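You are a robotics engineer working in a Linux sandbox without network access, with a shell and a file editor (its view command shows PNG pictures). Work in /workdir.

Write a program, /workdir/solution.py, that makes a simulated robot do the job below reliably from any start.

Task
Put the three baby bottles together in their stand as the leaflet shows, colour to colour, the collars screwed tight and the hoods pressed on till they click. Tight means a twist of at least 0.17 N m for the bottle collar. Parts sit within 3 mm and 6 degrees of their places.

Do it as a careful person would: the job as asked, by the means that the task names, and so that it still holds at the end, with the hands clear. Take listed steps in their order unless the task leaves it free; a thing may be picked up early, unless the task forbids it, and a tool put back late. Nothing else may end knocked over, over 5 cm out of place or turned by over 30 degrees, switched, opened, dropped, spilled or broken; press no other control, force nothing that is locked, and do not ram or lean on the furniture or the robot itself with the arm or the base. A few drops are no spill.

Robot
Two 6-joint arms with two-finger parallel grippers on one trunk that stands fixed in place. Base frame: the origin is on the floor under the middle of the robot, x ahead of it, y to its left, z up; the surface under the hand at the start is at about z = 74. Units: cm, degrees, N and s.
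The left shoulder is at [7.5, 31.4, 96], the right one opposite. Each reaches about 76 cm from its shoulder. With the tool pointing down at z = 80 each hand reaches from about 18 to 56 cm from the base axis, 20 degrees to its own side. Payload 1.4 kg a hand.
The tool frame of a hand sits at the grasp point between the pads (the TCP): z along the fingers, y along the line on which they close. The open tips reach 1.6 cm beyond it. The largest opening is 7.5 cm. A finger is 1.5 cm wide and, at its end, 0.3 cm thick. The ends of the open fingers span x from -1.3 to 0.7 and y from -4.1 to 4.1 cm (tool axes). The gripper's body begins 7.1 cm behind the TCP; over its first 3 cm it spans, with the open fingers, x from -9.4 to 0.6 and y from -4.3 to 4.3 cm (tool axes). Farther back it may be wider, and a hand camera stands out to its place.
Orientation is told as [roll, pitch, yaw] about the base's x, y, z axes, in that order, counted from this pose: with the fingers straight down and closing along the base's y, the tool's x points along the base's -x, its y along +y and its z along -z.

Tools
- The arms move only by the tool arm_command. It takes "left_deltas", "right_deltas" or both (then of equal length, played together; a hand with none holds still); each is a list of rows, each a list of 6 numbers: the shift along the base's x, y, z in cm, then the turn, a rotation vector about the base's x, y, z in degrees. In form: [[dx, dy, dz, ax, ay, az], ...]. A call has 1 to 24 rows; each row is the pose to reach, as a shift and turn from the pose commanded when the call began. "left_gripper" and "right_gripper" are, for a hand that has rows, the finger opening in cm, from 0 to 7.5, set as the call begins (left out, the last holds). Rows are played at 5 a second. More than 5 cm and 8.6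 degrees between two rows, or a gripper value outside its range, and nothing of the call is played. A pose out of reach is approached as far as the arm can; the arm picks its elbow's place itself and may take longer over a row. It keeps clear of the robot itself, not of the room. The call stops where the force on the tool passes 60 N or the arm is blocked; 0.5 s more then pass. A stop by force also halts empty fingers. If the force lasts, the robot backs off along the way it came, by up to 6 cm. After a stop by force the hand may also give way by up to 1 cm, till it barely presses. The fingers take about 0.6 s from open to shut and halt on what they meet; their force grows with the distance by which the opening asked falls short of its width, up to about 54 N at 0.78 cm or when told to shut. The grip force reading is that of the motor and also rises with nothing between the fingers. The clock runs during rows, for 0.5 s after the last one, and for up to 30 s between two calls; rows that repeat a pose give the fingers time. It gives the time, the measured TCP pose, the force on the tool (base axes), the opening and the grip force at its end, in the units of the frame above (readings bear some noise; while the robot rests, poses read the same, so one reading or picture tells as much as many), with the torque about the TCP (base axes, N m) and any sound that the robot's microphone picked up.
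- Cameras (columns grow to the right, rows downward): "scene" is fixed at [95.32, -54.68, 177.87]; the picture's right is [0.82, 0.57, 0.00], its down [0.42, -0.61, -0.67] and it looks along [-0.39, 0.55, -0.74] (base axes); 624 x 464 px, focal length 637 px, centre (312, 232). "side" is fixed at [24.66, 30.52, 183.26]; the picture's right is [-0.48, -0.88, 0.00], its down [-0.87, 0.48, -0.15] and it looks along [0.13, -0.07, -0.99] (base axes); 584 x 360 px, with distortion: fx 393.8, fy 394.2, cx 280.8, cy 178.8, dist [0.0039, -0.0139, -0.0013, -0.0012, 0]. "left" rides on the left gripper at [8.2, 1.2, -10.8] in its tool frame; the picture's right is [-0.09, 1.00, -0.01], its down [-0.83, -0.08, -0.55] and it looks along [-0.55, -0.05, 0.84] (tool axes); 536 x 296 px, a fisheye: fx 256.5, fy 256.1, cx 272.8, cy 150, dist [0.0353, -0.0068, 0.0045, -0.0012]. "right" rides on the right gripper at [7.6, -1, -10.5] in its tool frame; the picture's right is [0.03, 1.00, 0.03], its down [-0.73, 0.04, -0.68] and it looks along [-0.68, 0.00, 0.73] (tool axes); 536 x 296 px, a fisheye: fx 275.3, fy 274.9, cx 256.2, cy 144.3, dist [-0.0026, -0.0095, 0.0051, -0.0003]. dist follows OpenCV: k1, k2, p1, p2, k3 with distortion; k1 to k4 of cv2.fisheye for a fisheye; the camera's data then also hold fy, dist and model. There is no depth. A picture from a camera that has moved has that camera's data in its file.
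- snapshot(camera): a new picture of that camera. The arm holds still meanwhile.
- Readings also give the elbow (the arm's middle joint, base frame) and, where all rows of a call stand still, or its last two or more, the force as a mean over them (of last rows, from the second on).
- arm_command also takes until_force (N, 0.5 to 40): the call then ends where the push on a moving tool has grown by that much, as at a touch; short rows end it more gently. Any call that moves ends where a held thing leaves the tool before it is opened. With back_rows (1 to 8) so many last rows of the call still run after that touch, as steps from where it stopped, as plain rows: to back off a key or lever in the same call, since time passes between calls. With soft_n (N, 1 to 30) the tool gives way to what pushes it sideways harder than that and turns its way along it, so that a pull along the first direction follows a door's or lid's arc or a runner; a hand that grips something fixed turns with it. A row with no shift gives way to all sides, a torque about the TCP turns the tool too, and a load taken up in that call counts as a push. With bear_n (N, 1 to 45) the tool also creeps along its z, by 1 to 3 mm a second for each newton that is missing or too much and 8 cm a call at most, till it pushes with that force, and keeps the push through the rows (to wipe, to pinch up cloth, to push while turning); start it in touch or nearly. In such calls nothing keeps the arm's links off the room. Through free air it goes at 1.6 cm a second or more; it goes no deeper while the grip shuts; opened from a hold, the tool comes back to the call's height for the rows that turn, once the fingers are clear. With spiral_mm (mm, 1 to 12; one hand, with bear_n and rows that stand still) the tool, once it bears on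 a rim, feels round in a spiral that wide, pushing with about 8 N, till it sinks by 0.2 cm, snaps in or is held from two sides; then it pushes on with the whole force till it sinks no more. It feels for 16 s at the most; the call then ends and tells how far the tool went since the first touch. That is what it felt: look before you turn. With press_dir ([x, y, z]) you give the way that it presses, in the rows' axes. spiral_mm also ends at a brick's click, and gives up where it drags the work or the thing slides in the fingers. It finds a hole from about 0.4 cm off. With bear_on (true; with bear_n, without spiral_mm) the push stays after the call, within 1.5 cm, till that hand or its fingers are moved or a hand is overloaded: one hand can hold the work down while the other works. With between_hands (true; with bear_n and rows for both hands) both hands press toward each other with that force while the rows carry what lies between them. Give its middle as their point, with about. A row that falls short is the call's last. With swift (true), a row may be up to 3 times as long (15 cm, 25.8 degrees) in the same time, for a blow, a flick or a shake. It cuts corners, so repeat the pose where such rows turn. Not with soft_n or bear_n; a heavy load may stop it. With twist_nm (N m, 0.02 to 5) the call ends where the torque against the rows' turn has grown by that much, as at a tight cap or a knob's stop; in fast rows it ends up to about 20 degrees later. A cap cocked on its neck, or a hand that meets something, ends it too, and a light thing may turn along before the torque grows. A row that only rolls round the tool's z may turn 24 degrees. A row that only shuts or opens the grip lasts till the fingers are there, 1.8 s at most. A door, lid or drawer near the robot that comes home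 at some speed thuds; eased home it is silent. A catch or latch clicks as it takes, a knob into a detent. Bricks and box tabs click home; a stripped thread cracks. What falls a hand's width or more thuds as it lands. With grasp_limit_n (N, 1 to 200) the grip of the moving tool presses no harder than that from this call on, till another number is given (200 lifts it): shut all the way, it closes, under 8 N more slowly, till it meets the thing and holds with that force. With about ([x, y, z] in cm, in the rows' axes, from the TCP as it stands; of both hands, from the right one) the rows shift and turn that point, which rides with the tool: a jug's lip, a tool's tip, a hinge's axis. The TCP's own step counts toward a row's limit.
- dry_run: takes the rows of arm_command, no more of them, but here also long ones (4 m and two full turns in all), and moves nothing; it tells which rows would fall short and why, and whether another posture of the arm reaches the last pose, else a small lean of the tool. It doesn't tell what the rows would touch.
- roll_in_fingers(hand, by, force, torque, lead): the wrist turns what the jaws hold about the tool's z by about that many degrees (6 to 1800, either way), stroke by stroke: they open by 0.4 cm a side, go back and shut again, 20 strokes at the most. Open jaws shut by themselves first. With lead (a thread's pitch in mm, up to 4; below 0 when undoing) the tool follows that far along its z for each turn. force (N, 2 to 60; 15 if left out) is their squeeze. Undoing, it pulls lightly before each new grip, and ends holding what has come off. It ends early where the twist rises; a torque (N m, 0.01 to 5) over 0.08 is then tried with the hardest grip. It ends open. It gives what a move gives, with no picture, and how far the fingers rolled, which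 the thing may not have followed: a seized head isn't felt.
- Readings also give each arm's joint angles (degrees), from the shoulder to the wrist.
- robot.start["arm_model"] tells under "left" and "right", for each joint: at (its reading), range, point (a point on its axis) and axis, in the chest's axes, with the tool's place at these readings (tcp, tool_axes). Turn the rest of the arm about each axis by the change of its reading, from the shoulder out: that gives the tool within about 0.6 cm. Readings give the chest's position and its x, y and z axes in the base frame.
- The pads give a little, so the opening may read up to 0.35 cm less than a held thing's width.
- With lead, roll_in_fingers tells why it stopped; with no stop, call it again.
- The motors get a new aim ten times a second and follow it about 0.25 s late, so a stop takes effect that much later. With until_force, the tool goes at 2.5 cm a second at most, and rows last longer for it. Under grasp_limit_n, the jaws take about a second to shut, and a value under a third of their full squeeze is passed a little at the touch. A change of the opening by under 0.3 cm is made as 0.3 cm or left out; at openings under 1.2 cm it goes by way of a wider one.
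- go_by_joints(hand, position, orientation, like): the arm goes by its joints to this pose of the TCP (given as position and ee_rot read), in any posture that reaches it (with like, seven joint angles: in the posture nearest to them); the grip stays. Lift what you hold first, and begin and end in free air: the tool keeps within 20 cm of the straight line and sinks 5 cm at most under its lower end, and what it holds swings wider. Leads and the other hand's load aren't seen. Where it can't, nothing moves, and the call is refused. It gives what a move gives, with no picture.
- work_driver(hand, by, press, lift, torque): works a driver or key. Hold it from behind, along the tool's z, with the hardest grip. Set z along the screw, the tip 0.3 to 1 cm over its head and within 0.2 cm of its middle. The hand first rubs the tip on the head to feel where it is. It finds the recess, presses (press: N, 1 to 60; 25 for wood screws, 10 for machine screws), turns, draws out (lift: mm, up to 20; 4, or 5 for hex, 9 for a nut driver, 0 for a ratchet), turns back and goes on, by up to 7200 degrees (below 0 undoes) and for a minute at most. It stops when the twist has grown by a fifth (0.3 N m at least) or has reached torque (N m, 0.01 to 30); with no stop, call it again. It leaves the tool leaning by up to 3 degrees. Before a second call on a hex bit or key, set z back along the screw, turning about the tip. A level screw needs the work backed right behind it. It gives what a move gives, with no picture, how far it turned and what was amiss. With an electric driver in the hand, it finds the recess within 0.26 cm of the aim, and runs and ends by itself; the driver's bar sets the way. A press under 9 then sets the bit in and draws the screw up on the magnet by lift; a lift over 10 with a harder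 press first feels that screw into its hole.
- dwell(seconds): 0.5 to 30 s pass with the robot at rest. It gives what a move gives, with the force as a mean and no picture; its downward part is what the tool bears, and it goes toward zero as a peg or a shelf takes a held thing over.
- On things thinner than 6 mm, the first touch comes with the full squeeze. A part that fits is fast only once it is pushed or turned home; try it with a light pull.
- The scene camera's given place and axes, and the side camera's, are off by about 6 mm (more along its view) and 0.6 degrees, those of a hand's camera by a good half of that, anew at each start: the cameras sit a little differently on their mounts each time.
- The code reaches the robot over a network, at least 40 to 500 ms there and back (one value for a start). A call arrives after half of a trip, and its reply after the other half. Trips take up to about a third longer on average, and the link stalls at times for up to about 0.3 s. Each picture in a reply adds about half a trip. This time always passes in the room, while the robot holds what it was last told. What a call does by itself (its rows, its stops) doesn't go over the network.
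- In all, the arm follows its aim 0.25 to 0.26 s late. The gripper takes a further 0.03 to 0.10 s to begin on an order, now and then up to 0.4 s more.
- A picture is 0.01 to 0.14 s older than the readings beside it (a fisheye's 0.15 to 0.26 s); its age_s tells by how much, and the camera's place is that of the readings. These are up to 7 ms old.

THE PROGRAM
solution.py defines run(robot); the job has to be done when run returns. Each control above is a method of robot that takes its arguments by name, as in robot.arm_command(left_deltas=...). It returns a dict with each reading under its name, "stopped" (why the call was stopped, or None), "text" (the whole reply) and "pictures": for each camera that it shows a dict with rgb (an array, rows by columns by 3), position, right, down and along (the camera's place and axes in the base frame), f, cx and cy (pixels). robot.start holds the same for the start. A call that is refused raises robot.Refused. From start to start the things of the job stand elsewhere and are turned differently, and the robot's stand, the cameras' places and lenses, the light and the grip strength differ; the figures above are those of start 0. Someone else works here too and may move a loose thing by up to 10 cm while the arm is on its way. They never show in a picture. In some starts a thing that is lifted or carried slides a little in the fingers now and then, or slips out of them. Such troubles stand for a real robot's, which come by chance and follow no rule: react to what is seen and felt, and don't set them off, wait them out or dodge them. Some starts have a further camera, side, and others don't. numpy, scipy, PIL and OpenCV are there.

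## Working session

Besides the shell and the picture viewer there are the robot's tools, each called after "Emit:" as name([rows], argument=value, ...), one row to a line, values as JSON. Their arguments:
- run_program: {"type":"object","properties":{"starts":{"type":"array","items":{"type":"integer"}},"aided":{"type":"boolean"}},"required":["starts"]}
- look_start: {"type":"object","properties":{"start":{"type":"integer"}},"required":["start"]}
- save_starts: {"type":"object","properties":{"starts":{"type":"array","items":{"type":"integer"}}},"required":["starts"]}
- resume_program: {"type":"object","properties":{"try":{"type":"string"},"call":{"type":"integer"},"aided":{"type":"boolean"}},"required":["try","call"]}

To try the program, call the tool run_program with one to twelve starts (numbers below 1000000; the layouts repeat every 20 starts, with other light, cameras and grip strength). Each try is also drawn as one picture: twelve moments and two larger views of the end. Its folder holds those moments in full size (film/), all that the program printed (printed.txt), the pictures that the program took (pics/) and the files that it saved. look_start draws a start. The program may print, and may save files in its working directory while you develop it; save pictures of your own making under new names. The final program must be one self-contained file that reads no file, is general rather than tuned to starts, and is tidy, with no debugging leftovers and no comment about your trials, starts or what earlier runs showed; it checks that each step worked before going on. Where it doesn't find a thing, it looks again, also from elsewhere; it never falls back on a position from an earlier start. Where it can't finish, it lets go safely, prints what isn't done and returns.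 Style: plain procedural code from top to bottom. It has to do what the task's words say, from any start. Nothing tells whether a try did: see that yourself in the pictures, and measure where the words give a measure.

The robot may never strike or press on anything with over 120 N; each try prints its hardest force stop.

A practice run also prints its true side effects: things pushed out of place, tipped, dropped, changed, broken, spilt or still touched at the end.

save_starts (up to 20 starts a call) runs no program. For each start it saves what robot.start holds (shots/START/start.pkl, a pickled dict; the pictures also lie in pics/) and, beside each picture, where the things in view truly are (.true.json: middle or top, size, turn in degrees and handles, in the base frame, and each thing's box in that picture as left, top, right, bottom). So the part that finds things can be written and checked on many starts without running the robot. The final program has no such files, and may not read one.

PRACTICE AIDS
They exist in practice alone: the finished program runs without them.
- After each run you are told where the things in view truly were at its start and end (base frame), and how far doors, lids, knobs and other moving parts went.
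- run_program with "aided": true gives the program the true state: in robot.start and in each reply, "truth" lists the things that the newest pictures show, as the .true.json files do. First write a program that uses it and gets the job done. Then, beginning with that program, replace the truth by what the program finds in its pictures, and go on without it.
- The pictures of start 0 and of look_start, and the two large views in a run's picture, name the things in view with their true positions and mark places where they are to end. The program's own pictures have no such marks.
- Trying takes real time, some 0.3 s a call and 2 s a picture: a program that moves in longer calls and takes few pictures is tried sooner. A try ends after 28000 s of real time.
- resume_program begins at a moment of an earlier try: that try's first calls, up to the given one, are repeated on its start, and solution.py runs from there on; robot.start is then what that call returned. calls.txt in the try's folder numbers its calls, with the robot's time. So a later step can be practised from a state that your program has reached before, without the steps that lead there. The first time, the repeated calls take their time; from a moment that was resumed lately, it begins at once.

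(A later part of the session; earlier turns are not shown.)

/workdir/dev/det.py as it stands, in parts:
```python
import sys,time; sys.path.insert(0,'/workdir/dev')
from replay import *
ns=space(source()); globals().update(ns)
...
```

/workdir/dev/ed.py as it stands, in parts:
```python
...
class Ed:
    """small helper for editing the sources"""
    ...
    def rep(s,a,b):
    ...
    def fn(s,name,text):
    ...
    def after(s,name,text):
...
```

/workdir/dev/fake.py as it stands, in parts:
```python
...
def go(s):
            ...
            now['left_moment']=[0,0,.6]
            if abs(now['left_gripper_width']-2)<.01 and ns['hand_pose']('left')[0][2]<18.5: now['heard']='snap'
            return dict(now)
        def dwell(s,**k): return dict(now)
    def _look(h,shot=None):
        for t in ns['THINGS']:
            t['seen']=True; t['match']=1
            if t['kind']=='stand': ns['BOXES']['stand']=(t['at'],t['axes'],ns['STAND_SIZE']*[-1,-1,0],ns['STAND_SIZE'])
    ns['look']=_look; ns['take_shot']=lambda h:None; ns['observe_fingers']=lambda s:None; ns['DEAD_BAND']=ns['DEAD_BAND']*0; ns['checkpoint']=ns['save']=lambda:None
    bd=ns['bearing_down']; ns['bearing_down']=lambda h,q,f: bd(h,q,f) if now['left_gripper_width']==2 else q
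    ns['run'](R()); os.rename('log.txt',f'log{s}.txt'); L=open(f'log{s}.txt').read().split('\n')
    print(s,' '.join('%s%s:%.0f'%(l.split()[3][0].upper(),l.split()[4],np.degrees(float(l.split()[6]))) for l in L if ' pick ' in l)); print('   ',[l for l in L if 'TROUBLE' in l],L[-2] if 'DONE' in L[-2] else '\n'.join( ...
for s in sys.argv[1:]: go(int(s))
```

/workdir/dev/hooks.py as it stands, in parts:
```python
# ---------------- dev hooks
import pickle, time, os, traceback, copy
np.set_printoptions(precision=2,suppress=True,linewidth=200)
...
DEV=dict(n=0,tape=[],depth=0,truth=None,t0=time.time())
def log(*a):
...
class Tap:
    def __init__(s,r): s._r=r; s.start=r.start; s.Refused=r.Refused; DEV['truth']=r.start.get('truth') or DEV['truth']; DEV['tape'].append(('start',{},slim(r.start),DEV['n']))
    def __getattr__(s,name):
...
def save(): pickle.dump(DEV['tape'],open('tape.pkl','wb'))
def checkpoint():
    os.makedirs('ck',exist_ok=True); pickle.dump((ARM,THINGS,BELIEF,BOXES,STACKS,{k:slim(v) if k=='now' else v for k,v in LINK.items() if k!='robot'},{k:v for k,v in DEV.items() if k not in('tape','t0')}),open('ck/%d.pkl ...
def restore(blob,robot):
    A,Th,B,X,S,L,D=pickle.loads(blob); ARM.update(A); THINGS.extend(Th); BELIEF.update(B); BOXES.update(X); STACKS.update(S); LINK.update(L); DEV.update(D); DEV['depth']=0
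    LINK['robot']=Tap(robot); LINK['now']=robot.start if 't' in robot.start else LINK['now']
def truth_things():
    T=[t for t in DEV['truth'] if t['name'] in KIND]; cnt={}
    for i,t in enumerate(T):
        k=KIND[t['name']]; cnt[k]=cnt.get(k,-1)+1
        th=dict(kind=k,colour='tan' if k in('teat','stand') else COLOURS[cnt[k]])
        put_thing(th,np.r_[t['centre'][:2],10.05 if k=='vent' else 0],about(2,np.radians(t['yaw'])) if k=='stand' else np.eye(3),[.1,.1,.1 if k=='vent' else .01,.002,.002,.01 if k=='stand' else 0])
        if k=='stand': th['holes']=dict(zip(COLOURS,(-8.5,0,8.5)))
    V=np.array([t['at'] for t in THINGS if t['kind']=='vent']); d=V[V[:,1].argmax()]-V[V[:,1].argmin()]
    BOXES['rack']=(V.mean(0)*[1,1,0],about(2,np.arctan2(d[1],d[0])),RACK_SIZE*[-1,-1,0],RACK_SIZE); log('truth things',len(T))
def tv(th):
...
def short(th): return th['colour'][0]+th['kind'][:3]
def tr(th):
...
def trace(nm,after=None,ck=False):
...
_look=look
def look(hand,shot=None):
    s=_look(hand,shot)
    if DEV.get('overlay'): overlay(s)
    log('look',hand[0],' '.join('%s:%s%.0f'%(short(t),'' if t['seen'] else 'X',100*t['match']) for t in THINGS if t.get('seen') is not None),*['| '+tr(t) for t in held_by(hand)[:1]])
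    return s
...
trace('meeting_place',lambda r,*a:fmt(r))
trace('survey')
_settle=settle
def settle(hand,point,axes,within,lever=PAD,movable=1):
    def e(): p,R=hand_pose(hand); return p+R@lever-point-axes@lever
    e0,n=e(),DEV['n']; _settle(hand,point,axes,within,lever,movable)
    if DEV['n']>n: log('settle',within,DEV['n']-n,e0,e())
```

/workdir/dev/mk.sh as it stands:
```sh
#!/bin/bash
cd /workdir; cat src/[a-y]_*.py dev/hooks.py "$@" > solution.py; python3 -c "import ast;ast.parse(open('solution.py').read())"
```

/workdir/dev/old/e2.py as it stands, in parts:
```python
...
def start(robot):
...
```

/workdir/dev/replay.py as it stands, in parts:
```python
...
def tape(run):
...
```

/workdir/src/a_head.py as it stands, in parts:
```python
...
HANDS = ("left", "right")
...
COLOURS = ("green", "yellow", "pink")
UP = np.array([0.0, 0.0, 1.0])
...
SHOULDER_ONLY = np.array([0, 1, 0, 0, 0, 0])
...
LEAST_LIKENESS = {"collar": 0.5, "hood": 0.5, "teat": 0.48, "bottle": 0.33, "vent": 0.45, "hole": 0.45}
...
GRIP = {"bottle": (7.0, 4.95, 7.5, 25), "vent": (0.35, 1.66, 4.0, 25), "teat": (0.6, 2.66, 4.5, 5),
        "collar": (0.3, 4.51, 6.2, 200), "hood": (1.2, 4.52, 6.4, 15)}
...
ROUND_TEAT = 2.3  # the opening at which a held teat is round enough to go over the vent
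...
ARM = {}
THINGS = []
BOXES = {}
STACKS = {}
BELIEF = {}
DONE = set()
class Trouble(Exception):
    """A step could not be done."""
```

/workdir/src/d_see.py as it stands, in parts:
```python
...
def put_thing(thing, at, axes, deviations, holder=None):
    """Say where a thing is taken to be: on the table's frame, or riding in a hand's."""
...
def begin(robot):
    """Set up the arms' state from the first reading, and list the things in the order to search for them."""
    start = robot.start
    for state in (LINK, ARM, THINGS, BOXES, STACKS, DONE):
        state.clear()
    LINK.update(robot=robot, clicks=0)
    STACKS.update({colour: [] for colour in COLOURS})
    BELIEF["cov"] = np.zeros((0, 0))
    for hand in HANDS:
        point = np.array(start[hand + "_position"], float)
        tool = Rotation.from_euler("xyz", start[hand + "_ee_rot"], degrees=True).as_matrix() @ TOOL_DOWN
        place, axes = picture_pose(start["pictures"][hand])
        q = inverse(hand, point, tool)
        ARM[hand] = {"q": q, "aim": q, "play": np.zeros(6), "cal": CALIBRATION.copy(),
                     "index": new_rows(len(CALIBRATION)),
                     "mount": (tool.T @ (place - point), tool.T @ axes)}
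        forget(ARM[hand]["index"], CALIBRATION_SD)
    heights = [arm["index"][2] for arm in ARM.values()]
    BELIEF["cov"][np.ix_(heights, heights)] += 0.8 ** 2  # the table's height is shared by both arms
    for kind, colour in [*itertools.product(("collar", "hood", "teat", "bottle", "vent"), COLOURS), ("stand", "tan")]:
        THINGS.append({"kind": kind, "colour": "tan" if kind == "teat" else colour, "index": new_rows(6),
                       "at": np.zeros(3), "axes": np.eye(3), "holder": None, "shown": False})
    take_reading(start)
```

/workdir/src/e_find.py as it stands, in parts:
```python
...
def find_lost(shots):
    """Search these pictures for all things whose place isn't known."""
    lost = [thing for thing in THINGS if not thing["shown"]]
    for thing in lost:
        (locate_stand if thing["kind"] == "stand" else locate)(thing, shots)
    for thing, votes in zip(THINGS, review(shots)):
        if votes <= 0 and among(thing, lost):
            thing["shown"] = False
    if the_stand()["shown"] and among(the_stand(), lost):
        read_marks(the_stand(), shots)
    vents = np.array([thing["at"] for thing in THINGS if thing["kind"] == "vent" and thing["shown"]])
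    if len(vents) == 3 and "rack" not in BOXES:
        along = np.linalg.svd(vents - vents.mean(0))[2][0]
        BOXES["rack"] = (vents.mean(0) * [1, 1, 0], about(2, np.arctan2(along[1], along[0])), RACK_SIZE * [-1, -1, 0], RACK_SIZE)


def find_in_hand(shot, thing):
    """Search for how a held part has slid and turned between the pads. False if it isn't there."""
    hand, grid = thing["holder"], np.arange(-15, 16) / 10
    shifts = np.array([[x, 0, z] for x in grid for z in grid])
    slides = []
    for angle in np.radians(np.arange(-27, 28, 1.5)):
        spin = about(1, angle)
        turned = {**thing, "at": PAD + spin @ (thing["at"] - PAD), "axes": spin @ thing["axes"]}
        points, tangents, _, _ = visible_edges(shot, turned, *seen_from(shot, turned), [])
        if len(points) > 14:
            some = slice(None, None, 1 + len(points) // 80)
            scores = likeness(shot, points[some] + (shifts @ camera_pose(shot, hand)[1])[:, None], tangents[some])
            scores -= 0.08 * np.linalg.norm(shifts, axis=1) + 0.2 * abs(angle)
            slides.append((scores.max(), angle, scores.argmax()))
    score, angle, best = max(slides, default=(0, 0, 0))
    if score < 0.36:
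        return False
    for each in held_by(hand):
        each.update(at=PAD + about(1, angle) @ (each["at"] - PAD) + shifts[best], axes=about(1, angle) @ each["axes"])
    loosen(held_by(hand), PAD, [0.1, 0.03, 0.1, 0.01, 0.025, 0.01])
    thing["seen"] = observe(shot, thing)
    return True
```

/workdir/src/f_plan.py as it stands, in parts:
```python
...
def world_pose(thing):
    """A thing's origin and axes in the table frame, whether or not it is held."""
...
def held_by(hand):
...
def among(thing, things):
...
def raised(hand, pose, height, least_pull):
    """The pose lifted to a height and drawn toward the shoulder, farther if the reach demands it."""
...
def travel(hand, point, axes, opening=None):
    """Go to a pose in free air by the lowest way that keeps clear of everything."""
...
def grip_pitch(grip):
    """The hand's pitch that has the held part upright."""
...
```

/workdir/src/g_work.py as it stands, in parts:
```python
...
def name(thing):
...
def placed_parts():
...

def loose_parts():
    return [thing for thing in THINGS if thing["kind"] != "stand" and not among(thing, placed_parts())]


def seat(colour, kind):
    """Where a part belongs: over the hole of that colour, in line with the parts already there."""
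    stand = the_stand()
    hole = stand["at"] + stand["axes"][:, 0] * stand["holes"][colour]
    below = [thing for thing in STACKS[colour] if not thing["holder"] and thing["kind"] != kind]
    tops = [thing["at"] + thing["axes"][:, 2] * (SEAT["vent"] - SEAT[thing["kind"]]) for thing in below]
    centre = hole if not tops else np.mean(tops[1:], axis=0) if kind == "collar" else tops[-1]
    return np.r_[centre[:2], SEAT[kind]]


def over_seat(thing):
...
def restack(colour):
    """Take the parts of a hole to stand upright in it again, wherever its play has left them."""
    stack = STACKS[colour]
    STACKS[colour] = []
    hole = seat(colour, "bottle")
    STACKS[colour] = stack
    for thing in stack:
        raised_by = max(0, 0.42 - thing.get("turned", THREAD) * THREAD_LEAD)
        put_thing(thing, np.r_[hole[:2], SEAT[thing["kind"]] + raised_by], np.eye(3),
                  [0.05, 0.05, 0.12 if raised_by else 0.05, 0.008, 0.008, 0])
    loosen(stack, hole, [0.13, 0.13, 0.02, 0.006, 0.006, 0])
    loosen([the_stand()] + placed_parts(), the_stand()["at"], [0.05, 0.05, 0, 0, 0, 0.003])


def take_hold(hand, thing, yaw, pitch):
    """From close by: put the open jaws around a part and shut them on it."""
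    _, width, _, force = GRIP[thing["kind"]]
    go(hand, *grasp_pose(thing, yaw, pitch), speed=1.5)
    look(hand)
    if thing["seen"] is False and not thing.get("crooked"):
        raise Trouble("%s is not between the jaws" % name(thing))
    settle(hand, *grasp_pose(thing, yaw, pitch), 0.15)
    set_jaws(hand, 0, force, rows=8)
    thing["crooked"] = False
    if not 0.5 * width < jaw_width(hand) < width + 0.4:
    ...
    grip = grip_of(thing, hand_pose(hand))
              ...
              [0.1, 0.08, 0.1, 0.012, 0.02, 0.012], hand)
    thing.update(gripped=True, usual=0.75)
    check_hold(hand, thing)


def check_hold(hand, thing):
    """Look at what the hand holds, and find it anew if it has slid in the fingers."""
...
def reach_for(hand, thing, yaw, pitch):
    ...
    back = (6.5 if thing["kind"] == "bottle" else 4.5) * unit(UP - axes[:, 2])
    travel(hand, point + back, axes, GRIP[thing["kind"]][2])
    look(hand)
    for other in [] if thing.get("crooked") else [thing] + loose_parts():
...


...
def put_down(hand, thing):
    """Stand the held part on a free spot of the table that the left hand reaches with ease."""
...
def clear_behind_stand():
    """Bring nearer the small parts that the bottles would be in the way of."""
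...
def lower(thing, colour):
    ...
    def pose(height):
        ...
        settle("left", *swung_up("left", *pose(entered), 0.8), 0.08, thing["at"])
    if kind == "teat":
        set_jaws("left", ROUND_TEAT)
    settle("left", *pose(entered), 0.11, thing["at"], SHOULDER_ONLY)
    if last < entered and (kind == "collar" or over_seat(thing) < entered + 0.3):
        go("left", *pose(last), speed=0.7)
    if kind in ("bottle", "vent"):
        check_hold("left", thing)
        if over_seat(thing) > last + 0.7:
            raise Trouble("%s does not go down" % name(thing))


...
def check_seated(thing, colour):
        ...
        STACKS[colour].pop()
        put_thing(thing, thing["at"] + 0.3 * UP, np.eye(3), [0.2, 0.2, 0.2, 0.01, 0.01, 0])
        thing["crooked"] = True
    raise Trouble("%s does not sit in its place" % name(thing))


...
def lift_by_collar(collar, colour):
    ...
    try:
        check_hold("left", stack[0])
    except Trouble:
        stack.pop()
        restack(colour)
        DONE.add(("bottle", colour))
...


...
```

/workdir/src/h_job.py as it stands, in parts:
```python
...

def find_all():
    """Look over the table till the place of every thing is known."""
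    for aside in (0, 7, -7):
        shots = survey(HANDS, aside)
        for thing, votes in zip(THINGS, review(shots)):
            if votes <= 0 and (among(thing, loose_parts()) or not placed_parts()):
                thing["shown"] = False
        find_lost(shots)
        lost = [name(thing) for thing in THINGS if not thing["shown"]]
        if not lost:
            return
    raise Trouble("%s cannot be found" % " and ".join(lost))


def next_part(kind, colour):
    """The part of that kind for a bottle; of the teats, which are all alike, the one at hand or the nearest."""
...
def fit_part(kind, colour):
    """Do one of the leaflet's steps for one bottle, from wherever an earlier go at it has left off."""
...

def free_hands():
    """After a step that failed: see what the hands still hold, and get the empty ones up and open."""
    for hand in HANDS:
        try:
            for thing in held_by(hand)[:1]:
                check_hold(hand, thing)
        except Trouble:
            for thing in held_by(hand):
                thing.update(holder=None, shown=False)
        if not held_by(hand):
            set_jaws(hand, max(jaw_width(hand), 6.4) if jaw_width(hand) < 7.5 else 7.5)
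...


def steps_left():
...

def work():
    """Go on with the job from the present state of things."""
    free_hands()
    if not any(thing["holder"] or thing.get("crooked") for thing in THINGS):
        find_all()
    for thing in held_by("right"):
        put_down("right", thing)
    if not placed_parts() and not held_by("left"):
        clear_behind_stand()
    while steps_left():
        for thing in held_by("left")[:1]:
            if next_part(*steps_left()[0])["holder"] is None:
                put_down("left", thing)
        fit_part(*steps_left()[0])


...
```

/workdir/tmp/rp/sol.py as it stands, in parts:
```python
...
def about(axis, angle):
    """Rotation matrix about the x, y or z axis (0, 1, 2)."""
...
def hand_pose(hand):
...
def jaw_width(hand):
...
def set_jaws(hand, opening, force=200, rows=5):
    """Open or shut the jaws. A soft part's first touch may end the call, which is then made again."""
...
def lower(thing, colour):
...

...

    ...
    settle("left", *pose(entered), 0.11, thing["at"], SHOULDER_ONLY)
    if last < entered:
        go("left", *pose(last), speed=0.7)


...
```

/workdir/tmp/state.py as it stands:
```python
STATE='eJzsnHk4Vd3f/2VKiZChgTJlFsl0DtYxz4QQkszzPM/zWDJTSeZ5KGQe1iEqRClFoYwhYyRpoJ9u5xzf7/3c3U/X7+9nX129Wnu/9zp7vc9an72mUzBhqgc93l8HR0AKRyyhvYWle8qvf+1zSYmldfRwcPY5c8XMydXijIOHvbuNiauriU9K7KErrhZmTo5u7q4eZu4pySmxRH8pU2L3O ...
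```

```bash
cd /workdir && cat > tmp/e.py <<'EOF'
import sys; sys.path.insert(0,'/workdir/dev')
from ed import Ed
with Ed('g_work') as e:
    e.rep('''    thing.update(gripped=True, usual=0.75)
    check_hold(hand, thing)
''','''    thing.update(gripped=True, usual=0.75)
    if not still_held(hand, thing):
        thing.update(holder=None, shown=False)
        raise Trouble("%s is not in the jaws" % name(thing))
''')
    e.fn('check_hold','''
def still_held(hand, thing):
    """Look at what the hand holds, and find it anew if it has slid in the fingers."""
    if jaw_width(hand) < 0.6:
        return False
    shot = look(hand)
    there = (thing["seen"] and thing["match"] > thing["usual"] - 0.1) or find_in_hand(shot, thing)
    thing["usual"] = thing["match"]
    return there


def leave_crooked(thing, colour):
    """Take a part to lie somehow on its place, from where it has to be picked up again."""
    put_thing(thing, seat(colour, thing["kind"]) + 0.3 * UP, np.eye(3), [0.2, 0.2, 0.2, 0.01, 0.01, 0])
    thing["crooked"] = True


def check_hold(hand, thing):
    """Make sure that a part is still held. If it has slipped out, it is lost, or it lies on the place below."""
    if still_held(hand, thing):
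        return
    for each in held_by(hand):
        at = world_pose(each)[0]
        each.update(holder=None, shown=False)
        for colour in [] if rides(each) else COLOURS:
            if np.linalg.norm((at - seat(colour, "bottle"))[:2]) < 1.3:
                leave_crooked(each, colour)
    raise Trouble("%s has slipped out" % name(thing))
''')
    e.after('loose_parts','''
def rides(thing):
    """Whether a part is on a bottle, and so goes wherever that goes."""
    return thing["kind"] != "bottle" and among(thing, placed_parts())


def lost_things():
    return [thing for thing in THINGS if not thing["shown"] and not rides(thing)]
''')
    e.rep('''if not thing["holder"] and thing["kind"] != kind]''','''if not thing["holder"] and kind not in ("bottle", thing["kind"])]''')
    e.rep('''    stack = STACKS[colour]
    STACKS[colour] = []
    hole = seat(colour, "bottle")
    STACKS[colour] = stack
''','''    stack, hole = STACKS[colour], seat(colour, "bottle")
''')
    e.rep('''        put_thing(thing, thing["at"] + 0.3 * UP, np.eye(3), [0.2, 0.2, 0.2, 0.01, 0.01, 0])
        thing["crooked"] = True
    raise''','''        leave_crooked(thing, colour)
    raise''')
    e.rep('''    travel(hand, point + back, axes, GRIP[thing["kind"]][2])
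''','''    ARM[hand]["open"] = GRIP[thing["kind"]][2]
    travel(hand, point + back, axes, ARM[hand]["open"])
''')
    e.rep('''    if kind == "teat":
        set_jaws("left", ROUND_TEAT)
    settle("left", *pose(entered), 0.11, thing["at"], SHOULDER_ONLY)
''','''    try:
        if kind == "teat":
            set_jaws("left", ROUND_TEAT)
        settle("left", *pose(entered), 0.11, thing["at"], SHOULDER_ONLY)
    except Trouble:
        if kind != "teat":  # held so lightly, a teat may drop the last few millimetres
            raise
''')
    e.rep('''    try:
        check_hold("left", stack[0])
    except Trouble:
        stack.pop()''','''    if not still_held("left", stack[0]):
        stack.pop()''')
with Ed('d_see') as e:
    e.rep('"aim": q, "play"','"aim": q, "open": 7.5, "play"')
with Ed('e_find') as e:
    e.rep('lost = [thing for thing in THINGS if not thing["shown"]]','lost = lost_things()')
with Ed('h_job') as e:
    e.rep('''        lost = [name(thing) for thing in THINGS if not thing["shown"]]
        if not lost:
            return
    raise Trouble("%s cannot be found" % " and ".join(lost))''','''        if not lost_things():
            return
    raise Trouble("%s cannot be found" % " and ".join(map(name, lost_things())))''')
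    e.fn('free_hands','''
def free_hands():
    """See what the hands hold, and get the empty ones open and up."""
    for hand in HANDS:
        if held_by(hand):
            check_hold(hand, held_by(hand)[0])
        elif hand_pose(hand)[0][2] < 21:
            set_jaws(hand, ARM[hand]["open"])
            travel(hand, *raised(hand, hand_pose(hand), 22, 0))
''')
    e.fn('work','''
def work():
    """Go on with the job from the present state of things."""
    free_hands()
    if not any(thing["holder"] or thing.get("crooked") for thing in THINGS):
        find_all()
    for hand in HANDS:
        if held_by(hand) and not among(next_part(*steps_left()[0]), held_by(hand)):
            put_down(hand, held_by(hand)[0])
    if not placed_parts() and not any(thing["holder"] for thing in THINGS):
        clear_behind_stand()
    while steps_left():
        fit_part(*steps_left()[0])
''')
with Ed('/workdir/dev/hooks.py') as e:
    a=e.s.index('def truth_things'); b=e.s.index('def tv(')
    e.s=e.s[:a]+e.s[b:]
    e.rep("pickle.dump((ARM,THINGS,BELIEF,BOXES,STACKS,","DEV['done']=set(DONE); pickle.dump((ARM,THINGS,BELIEF,BOXES,STACKS,")
    e.rep("DEV['depth']=0\n","DEV['depth']=0; DONE.update(D.get('done',()))\n    for t in THINGS:\n        if 'gripped' not in t: t['gripped']=bool(t['holder']) and (t['kind']!='bottle' or len(held_by(t['holder']))==1)\n")
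    e.rep("'' if t['seen'] else 'X',100*t['match']) for t in THINGS if t.get('seen') is not None)","{True:'',False:'X',None:'?'}[t['seen']],100*t['match']) for t in THINGS if t['seen'] is not None or t['match'])")
    e.rep("    log('look'","    if any(t['shown'] for t in THINGS): log('look'")
    e.rep("trace('survey')","""trace('survey')
trace('find_lost',lambda r,*a:' '.join('%s:%s'%(short(t),'%.1f'%np.linalg.norm(tv(t)[1]) if t['shown'] and tv(t) else '-' if t['shown'] else 'LOST') for t in THINGS))
_fih=find_in_hand
def find_in_hand(shot,thing):
    a,p,m=thing['at'].copy(),grip_pitch(thing),thing['match']; r=_fih(shot,thing)
    log('SLID' if not r or np.abs(thing['at']-a).max()>.12 or abs(grip_pitch(thing)-p)>.03 else 'refit',r,'%.2f->%.2f'%(m,thing['match']),thing['at']-a,'%.1f'%np.degrees(grip_pitch(thing)-p),tr(thing)); return r""")
open('/workdir/dev/run_dev.py','w').write('''_run,_work=run,work
def run(robot):
  g=globals(); g['print']=lambda *a:log('NOTE',*a)
  try:
    if 'STATE' in g:
        import base64,zlib; keep={k:g[k] for k in('take_shot','observe_fingers','work')}
        def first():
            g.update(keep)
            if g.get('FRESH'): return work()
            while steps_left(): fit_part(*steps_left()[0])
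        g.update(begin=lambda r:restore(zlib.decompress(base64.b64decode(STATE)),robot),take_shot=lambda h:0,observe_fingers=lambda s:0,work=first); _run(robot)
    else: _run(Tap(robot))
    log('DONE' if not steps_left() else 'NOTE unfinished','real %.0f'%(time.time()-DEV['t0']))
  except Exception: log(traceback.format_exc()[-900:])
  finally: save(); del g['print']
''')
EOF
python3 tmp/e.py; (python3 dev/det.py 0 1 2 3 4 5 > tmp/o1 2>&1 & python3 dev/det.py 6 7 9 10 11 14 > tmp/o2 2>&1; wait; cat tmp/o1 tmp/o2 | sed 's/np.float64//g' | cut -c1-150)
cat > tmp/fih.py <<'EOF'
import sys,time; sys.path.insert(0,'/workdir/dev')
from replay import *
import copy
rng=np.random.default_rng(0)
for a in sys.argv[1:]:
    run,n=a.split(':'); n=int(n); s=at(run,n); h=[t for t in tape(run) if t[3]==n][0][1]['camera']
    shot=s.look(h); t=s.held_by(h)[0]; print(a,s.short(t),'m %.2f'%t['match'],end=' ')
    lk=s.ns['likeness']; mx=[]
    def likeness(*a): r=lk(*a); mx.append(r.max()); return r
    s.ns['likeness']=likeness
    base=[(x['at'].copy(),x['axes'].copy()) for x in s.held_by(h)]; cov=s.BELIEF['cov'].copy()
    for k in range(3):
        d=rng.uniform(-.7,.7,3)*[1,0,1]*(k>0); sp=s.about(1,rng.uniform(-.2,.2)*(k>0)); s.BELIEF['cov'][:]=cov; t0=time.time()
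        for x,(p,R) in zip(s.held_by(h),base): x['at']=s.PAD+sp@(p-s.PAD)+d; x['axes']=sp@R
        r=s._fih(shot,t); print('|',r,'%.2f m%.2f'%(max(mx),t['match']),s.tv(t)[1],'%.1f'%np.degrees(s.grip_pitch(t)),end=' '); mx.clear()
    print('%.1fs'%(time.time()-t0))
EOF
python3 tmp/fih.py 27/4:667 27/4:721 27/9:45 27/6:48 27/9:171 27/5:504 27/3:512 27/7:249 27/14:303
```

```text
0.pkl 18s max 0.99 [] ['p', 'y', 'g']
1.pkl 22s max 0.21 [] ['p', 'y', 'g']
2.pkl 21s max 99.00 [('gbot', 99), ('yven', 99)] ['p', 'y', 'g']
3.pkl 22s max 99.00 [('pbot', 99), ('yven', 99)] ['p', 'y', 'g']
4.pkl 23s max 0.96 [] ['p', 'y', 'g']
5.pkl 22s max 0.16 [] ['p', 'y', 'g']
Traceback (most recent call last):
  File "/workdir/dev/det.py", line 3, in <module>
    ns=space(source()); globals().update(ns)
  File "/workdir/dev/replay.py", line 34, in space
    if os.path.exists('log.txt'): os.remove('log.txt')
                                  ~~~~~~~~~^^^^^^^^^^^
FileNotFoundError: [Errno 2] No such file or directory: 'log.txt'
27/4:667 ghoo m 0.22 | True 0.83 m0.88 [-0.07  0.11 -0.21] 17.8 | True 0.84 m0.88 [-0.07  0.12 -0.21] 18.1 | True 0.84 m0.88 [-0.07  0.11 -0.21] 17.9 0.3s
27/4:721 yhoo m 0.22 | True 0.81 m0.92 [-0.05 -0.1  -0.05] 10.3 | True 0.80 m0.91 [-0.05 -0.1  -0.05] 10.0 | True 0.79 m0.88 [ 0.03 -0.1  -0.1 ] 12.8 0.3s
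27/9:45 gbot m 0.63 | True 0.52 m0.63 [-0.06 -0.01 -0.08] 9.0 | True 0.53 m0.70 [-0.09 -0.02 -0.08] 9.5 | True 0.51 m0.63 [-0.09 -0.02 -0.07] 9.4 0.5s
27/6:48 gbot m 0.74 | True 0.58 m0.87 [-0.03  0.03 -0.05] 10.0 | True 0.58 m0.86 [-0.02  0.04 -0.06] 10.0 | True 0.66 m0.87 [-0.02  0.04 -0.06] 10.0 0.4s
27/9:171 gven m 0.53 | True 0.68 m0.67 [ 0.13 -0.02  0.03] 22.1 | True 0.68 m0.66 [ 0.14 -0.02  0.03] 22.1 | True 0.67 m0.68 [ 0.15 -0.02  0.01] 22.1 0.4s
27/5:504 ybot m 0.83 | True 0.49 m0.85 [-0.09 -0.01 -0.09] 34.5 | True 0.51 m0.75 [-0.06  0.   -0.35] 37.9 | True 0.51 m0.77 [-0.12 -0.   -0.3 ] 38.1 0.5s
27/3:512 pcol m 0.65 | True 0.67 m0.71 [-0.21  0.11  0.17] 18.0 | True 0.68 m0.72 [-0.21  0.11  0.17] 18.1 | True 0.68 m0.71 [-0.23  0.12  0.18] 18.2 0.4s
27/7:249 ttea m 0.60 | True 0.77 m0.82 [-0.03 -0.09  0.08] 10.2 | True 0.77 m0.68 [ 0.33 -0.14 -0.3 ] 20.3 | True 0.77 m0.77 [-0.05 -0.09  0.1 ] 9.9 0.4s
27/14:303 ttea m 0.01 | True 0.56 m0.40 [-0.58  0.93  2.17] 10.5 | True 0.58 m0.56 [-0.34  0.54  1.57] 20.6 | False 0.34 m0.56 [ 0.26 -0.37  4.04] 20.4 0.4s
```

```bash
cd /workdir && cat > tmp/e.py <<'EOF'
import sys; sys.path.insert(0,'/workdir/dev')
from ed import Ed
with Ed('e_find') as e:
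    e.rep('0.08 * np.linalg.norm(shifts, axis=1) + 0.2 * abs(angle)','0.1 * np.linalg.norm(shifts, axis=1) + 0.12 * abs(angle)')
    e.rep('score < 0.36','score < LEAST_LIKENESS[thing["kind"]]')
    e.rep('[0.1, 0.03, 0.1, 0.01, 0.025, 0.01]','[0.1, 0.03, 0.1, 0.01, 0.05 if angle or shifts[best].any() else 0.02, 0.01]')
with Ed('/workdir/dev/replay.py') as e:
    e.rep("if os.path.exists('log.txt'): os.remove('log.txt')","open('log.txt','w').close()")
with Ed('/workdir/dev/hooks.py') as e:
    e.rep("DEV['tape'].append(('start'","DEV.setdefault('z0',([t['foot_top_z'][0] for t in r.start.get('truth') or [] if t['name']=='bottle stand']+[74])[0]); DEV['tape'].append(('start'")
with Ed('/workdir/dev/fake.py') as e:
    e.rep("    ns['look']=_look;","""    def find_all():
        if ns['the_stand']()['shown']: return
        for a in (7,-7,0): ns['survey'](ns['HANDS'],a)
        for t in T:
            k=ns['KIND'].get(t['name'])
            if k:
                th=[x for x in ns['THINGS'] if x['kind']==k and not x['shown']][0]
                ns['put_thing'](th,np.r_[t['centre'][:2],10.05 if k=='vent' else 0],ns['about'](2,np.radians(t['yaw'])) if k=='stand' else np.eye(3),[.1]*6); th['holes']=dict(zip(ns['COLOURS'],(-8.5,0,8.5)))
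        ns['find_lost']([]); _look('left')
    ns['find_all']=find_all
    ns['look']=_look;""")
EOF
python3 tmp/e.py; bash dev/mk.sh dev/run_dev.py; time python3 dev/fake.py 0 6 14
```

```text
Traceback (most recent call last):
  File "/workdir/solution.py", line 1898, in run
    else: _run(Tap(robot))
          ~~~~^^^^^^^^^^^^
  File "/workdir/solution.py", line 1782, in run
    work()
    ~~~~^^
  File "/workdir/solution.py", line 1754, in work
    find_all()
    ~~~~~~~~^^
  File "/workdir/dev/fake.py", line 37, in find_all
    for a in (7,-7,0): ns['survey'](ns['HANDS'],a)
                       ~~~~~~~~~~~~^^^^^^^^^^^^^^^
  File "/workdir/solution.py", line 1853, in f
    log(nm,*map(fmt,a),'real %.0f cpu %.0f'%(time.time()-DEV['t0'],time.process_time()) if ck else ''); DEV['depth']+=1
    ~~~^^^^^^^^^^^^^^^^^^^^^^^^^^^^^^^^^^^^^^^^^^^^^^^^^^^^^^^^^^^^^^^^^^^^^^^^^^^^^^^^^^^^^^^^^^^^^^^
  File "/workdir/solution.py", line 1796, in log
    with open('log.txt','a') as f: print('[%d %.0f]'%(DEV['n'],LINK['now']['t'] if 'now' in LINK else 0)+' '*DEV['depth'],*a,file=f)
                                   ~~~~~^^^^^^^^^^^^^^^^^^^^^^^^^^^^^^^^^^^^^^^^^^^^^^^^^^^^^^^^^^^^^^^^^^^^^^^^^^^^^^^^^^^^^^^^^^^^
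TypeError: run.<locals>.<lambda>() got an unexpected keyword argument 'file'

During handling of the above exception, another exception occurred:

Traceback (most recent call last):
  File "/workdir/dev/fake.py", line 49, in <module>
    for s in sys.argv[1:]: go(int(s))
                           ~~^^^^^^^^
  File "/workdir/dev/fake.py", line 47, in go
    ns['run'](R()); os.rename('log.txt',f'log{s}.txt'); L=open(f'log{s}.txt').read().split('\n')
    ~~~~~~~~~^^^^^
  File "/workdir/solution.py", line 1900, in run
    except Exception: log(traceback.format_exc()[-900:])
                      ~~~^^^^^^^^^^^^^^^^^^^^^^^^^^^^^^^
  File "/workdir/solution.py", line 1796, in log
    with open('log.txt','a') as f: print('[%d %.0f]'%(DEV['n'],LINK['now']['t'] if 'now' in LINK else 0)+' '*DEV['depth'],*a,file=f)
                                   ~~~~~^^^^^^^^^^^^^^^^^^^^^^^^^^^^^^^^^^^^^^^^^^^^^^^^^^^^^^^^^^^^^^^^^^^^^^^^^^^^^^^^^^^^^^^^^^^^
TypeError: run.<locals>.<lambda>() got an unexpected keyword argument 'file'

real	0m0.258s
user	0m0.411s
sys	0m0.033s
```

```bash
cd /workdir && sed -i "s/as f: print('\[/as f: builtins.print('[/; s/^import pickle, time, os, traceback, copy/import pickle, time, os, traceback, copy, builtins/" dev/hooks.py; bash dev/mk.sh dev/run_dev.py; time python3 dev/fake.py 0 6 14 2>&1 | tail -20
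```

```text
6 Lgbot:10
    ['[78 166]   TROUBLE the green bottle does not go down gbot at [53.12 27.91  3.33] tilt 0.3 err [17.79 -2.99  3.33] truetilt 0 inhand [ 1.26 -0.    8.57] 10.0', '[91 178]   TROUBLE the green bottle does not go down gbot at [53.12 27.91  3.33] tilt 0.3 err [17.79 -2.99  3.33] truetilt 0 inhand [ 1.26 -0.    8.57] 10.0', '[104 190]   TROUBLE the green bottle does not go down gbot at [53.12 27.91  3.33] tilt 0.3 err [17.79 -2.99  3.33] truetilt 0 inhand [ 1.26 -0.    8.57] 10.0', '[117 202]   TROUBLE the green bottle does not go down gbot at [53.12 27.91  3.33] tilt 0.3 err [17.79 -2.99  3.33] truetilt 0 inhand [ 1.26 -0.    8.57] 10.0', '[130 214]   TROUBLE the green bottle does not go down gbot at [53.12 27.91  3.33] tilt 0.3 err [17.79 -2.99  3.33] truetilt 0 inhand [ 1.26 -0.    8.57] 10.0', '[143 226]   TROUBLE the green bottle does not go down gbot at [53.12 27.91  3.33] tilt 0.3 err [17.79 -2.99  3.33] truetilt 0 inhand [ 1.26 -0.    8.57] 10.0', '[156 238]   TROUBLE the green bottle does not go down gbot at [53.12 27.91  3.33] tilt 0.3 err [17.79 -2.99  3.33] truetilt 0 inhand [ 1.26 -0.    8.57] 10.0'] [161 248] NOTE Not done: the teat of the pink bottle.
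[161 248] NOTE Not done: the collar of the green bottle.
[161 248] NOTE Not done: the collar of the yellow bottle.
[161 248] NOTE Not done: the collar of the pink bottle.
[161 248] NOTE Not done: the hood of the green bottle.
[161 248] NOTE Not done: the hood of the yellow bottle.
[161 248] NOTE Not done: the hood of the pink bottle.
[161 248] NOTE unfinished real 3

14 Lgbot:22 Lybot:14
    ['[94 192]   TROUBLE the yellow bottle does not go down ybot at [51.56 17.49  3.33] tilt 0.3 err [18.23 -7.6   3.33] truetilt 0 inhand [ 1.81 -0.    8.5 ] 14.0', '[109 206]   TROUBLE the yellow bottle does not go down ybot at [51.56 17.49  3.33] tilt 0.3 err [18.23 -7.6   3.33] truetilt 0 inhand [ 1.81 -0.    8.5 ] 14.0', '[124 219]   TROUBLE the yellow bottle does not go down ybot at [51.56 17.49  3.33] tilt 0.3 err [18.23 -7.6   3.33] truetilt 0 inhand [ 1.81 -0.    8.5 ] 14.0', '[139 233]   TROUBLE the yellow bottle does not go down ybot at [51.56 17.49  3.33] tilt 0.3 err [18.23 -7.6   3.33] truetilt 0 inhand [ 1.81 -0.    8.5 ] 14.0', '[154 247]   TROUBLE the yellow bottle does not go down ybot at [51.56 17.49  3.33] tilt 0.3 err [18.23 -7.6   3.33] truetilt 0 inhand [ 1.81 -0.    8.5 ] 14.0', '[169 261]   TROUBLE the yellow bottle does not go down ybot at [51.56 17.49  3.33] tilt 0.3 err [18.23 -7.6   3.33] truetilt 0 inhand [ 1.81 -0.    8.5 ] 14.0', '[184 275]   TROUBLE the yellow bottle does not go down ybot at [51.56 17.49  3.33] tilt 0.3 err [18.23 -7.6   3.33] truetilt 0 inhand [ 1.81 -0.    8.5 ] 14.0'] [189 285] NOTE Not done: the teat of the pink bottle.
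[189 285] NOTE Not done: the collar of the green bottle.
[189 285] NOTE Not done: the collar of the yellow bottle.
[189 285] NOTE Not done: the collar of the pink bottle.
[189 285] NOTE Not done: the hood of the green bottle.
[189 285] NOTE Not done: the hood of the yellow bottle.
[189 285] NOTE Not done: the hood of the pink bottle.
[189 285] NOTE unfinished real 4

real	0m10.209s
user	0m10.346s
sys	0m0.056s
```

```bash
cd /workdir && cat > tmp/e.py <<'EOF'
import sys; sys.path.insert(0,'/workdir/dev')
from ed import Ed
with Ed('g_work') as e:
    e.rep('if last < entered and (kind == "collar" or over_seat(thing) < entered + 0.3):','if last < entered:')
with Ed('/workdir/dev/fake.py') as e:
    e.rep("    ns['find_all']=find_all\n","    ns['find_all']=find_all; ns['settle']=lambda h,p,R,*a:ns['go'](h,p,R)\n")
    e.rep("print('   ',[l for l in L if 'TROUBLE' in l],L[-2] if 'DONE' in L[-2] else '\\n'.join(L[-9:]))","print('   ',[l[:90] for l in L if 'TROUBLE' in l][:3],L[-2] if 'DONE' in L[-2] or 'unfin' in L[-2] else '\\n'.join(L[-9:]))")
EOF
python3 tmp/e.py; bash dev/mk.sh dev/run_dev.py; time python3 dev/fake.py 0 6 14 2>&1 | tail -20
```

```text
0 Lgbot:10 Lybot:10 Lpbot:10 Lgven:10 Lyven:14 Lpven:22 Lttea:10 Lttea:10 Lttea:30 Lgcol:10 Lycol:14 Lpcol:22 Rghoo:22 Lghoo:10 Lyhoo:38 Lphoo:10
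    [] [525 939] DONE real 12
6 Lgbot:10 Lybot:10 Lpbot:10 Lgven:30 Lyven:10 Lpven:18 Lttea:14 Lttea:22 Lttea:30 Lgcol:18 Lycol:10 Lpcol:34 Rghoo:10 Lghoo:18 Lyhoo:10 Lphoo:22
    [] [531 939] DONE real 12
14 Lgbot:22 Lybot:14 Lpbot:10 Lgven:34 Lyven:22 Lpven:26 Lttea:26 Lttea:14 Rttea:10 Lttea:10 Lgcol:34 Lycol:18 Lpcol:18 Rghoo:34 Lghoo:30 Lyhoo:22 Lphoo:34
    [] [549 974] DONE real 13
real	0m38.047s
user	0m38.077s
sys	0m0.172s
```

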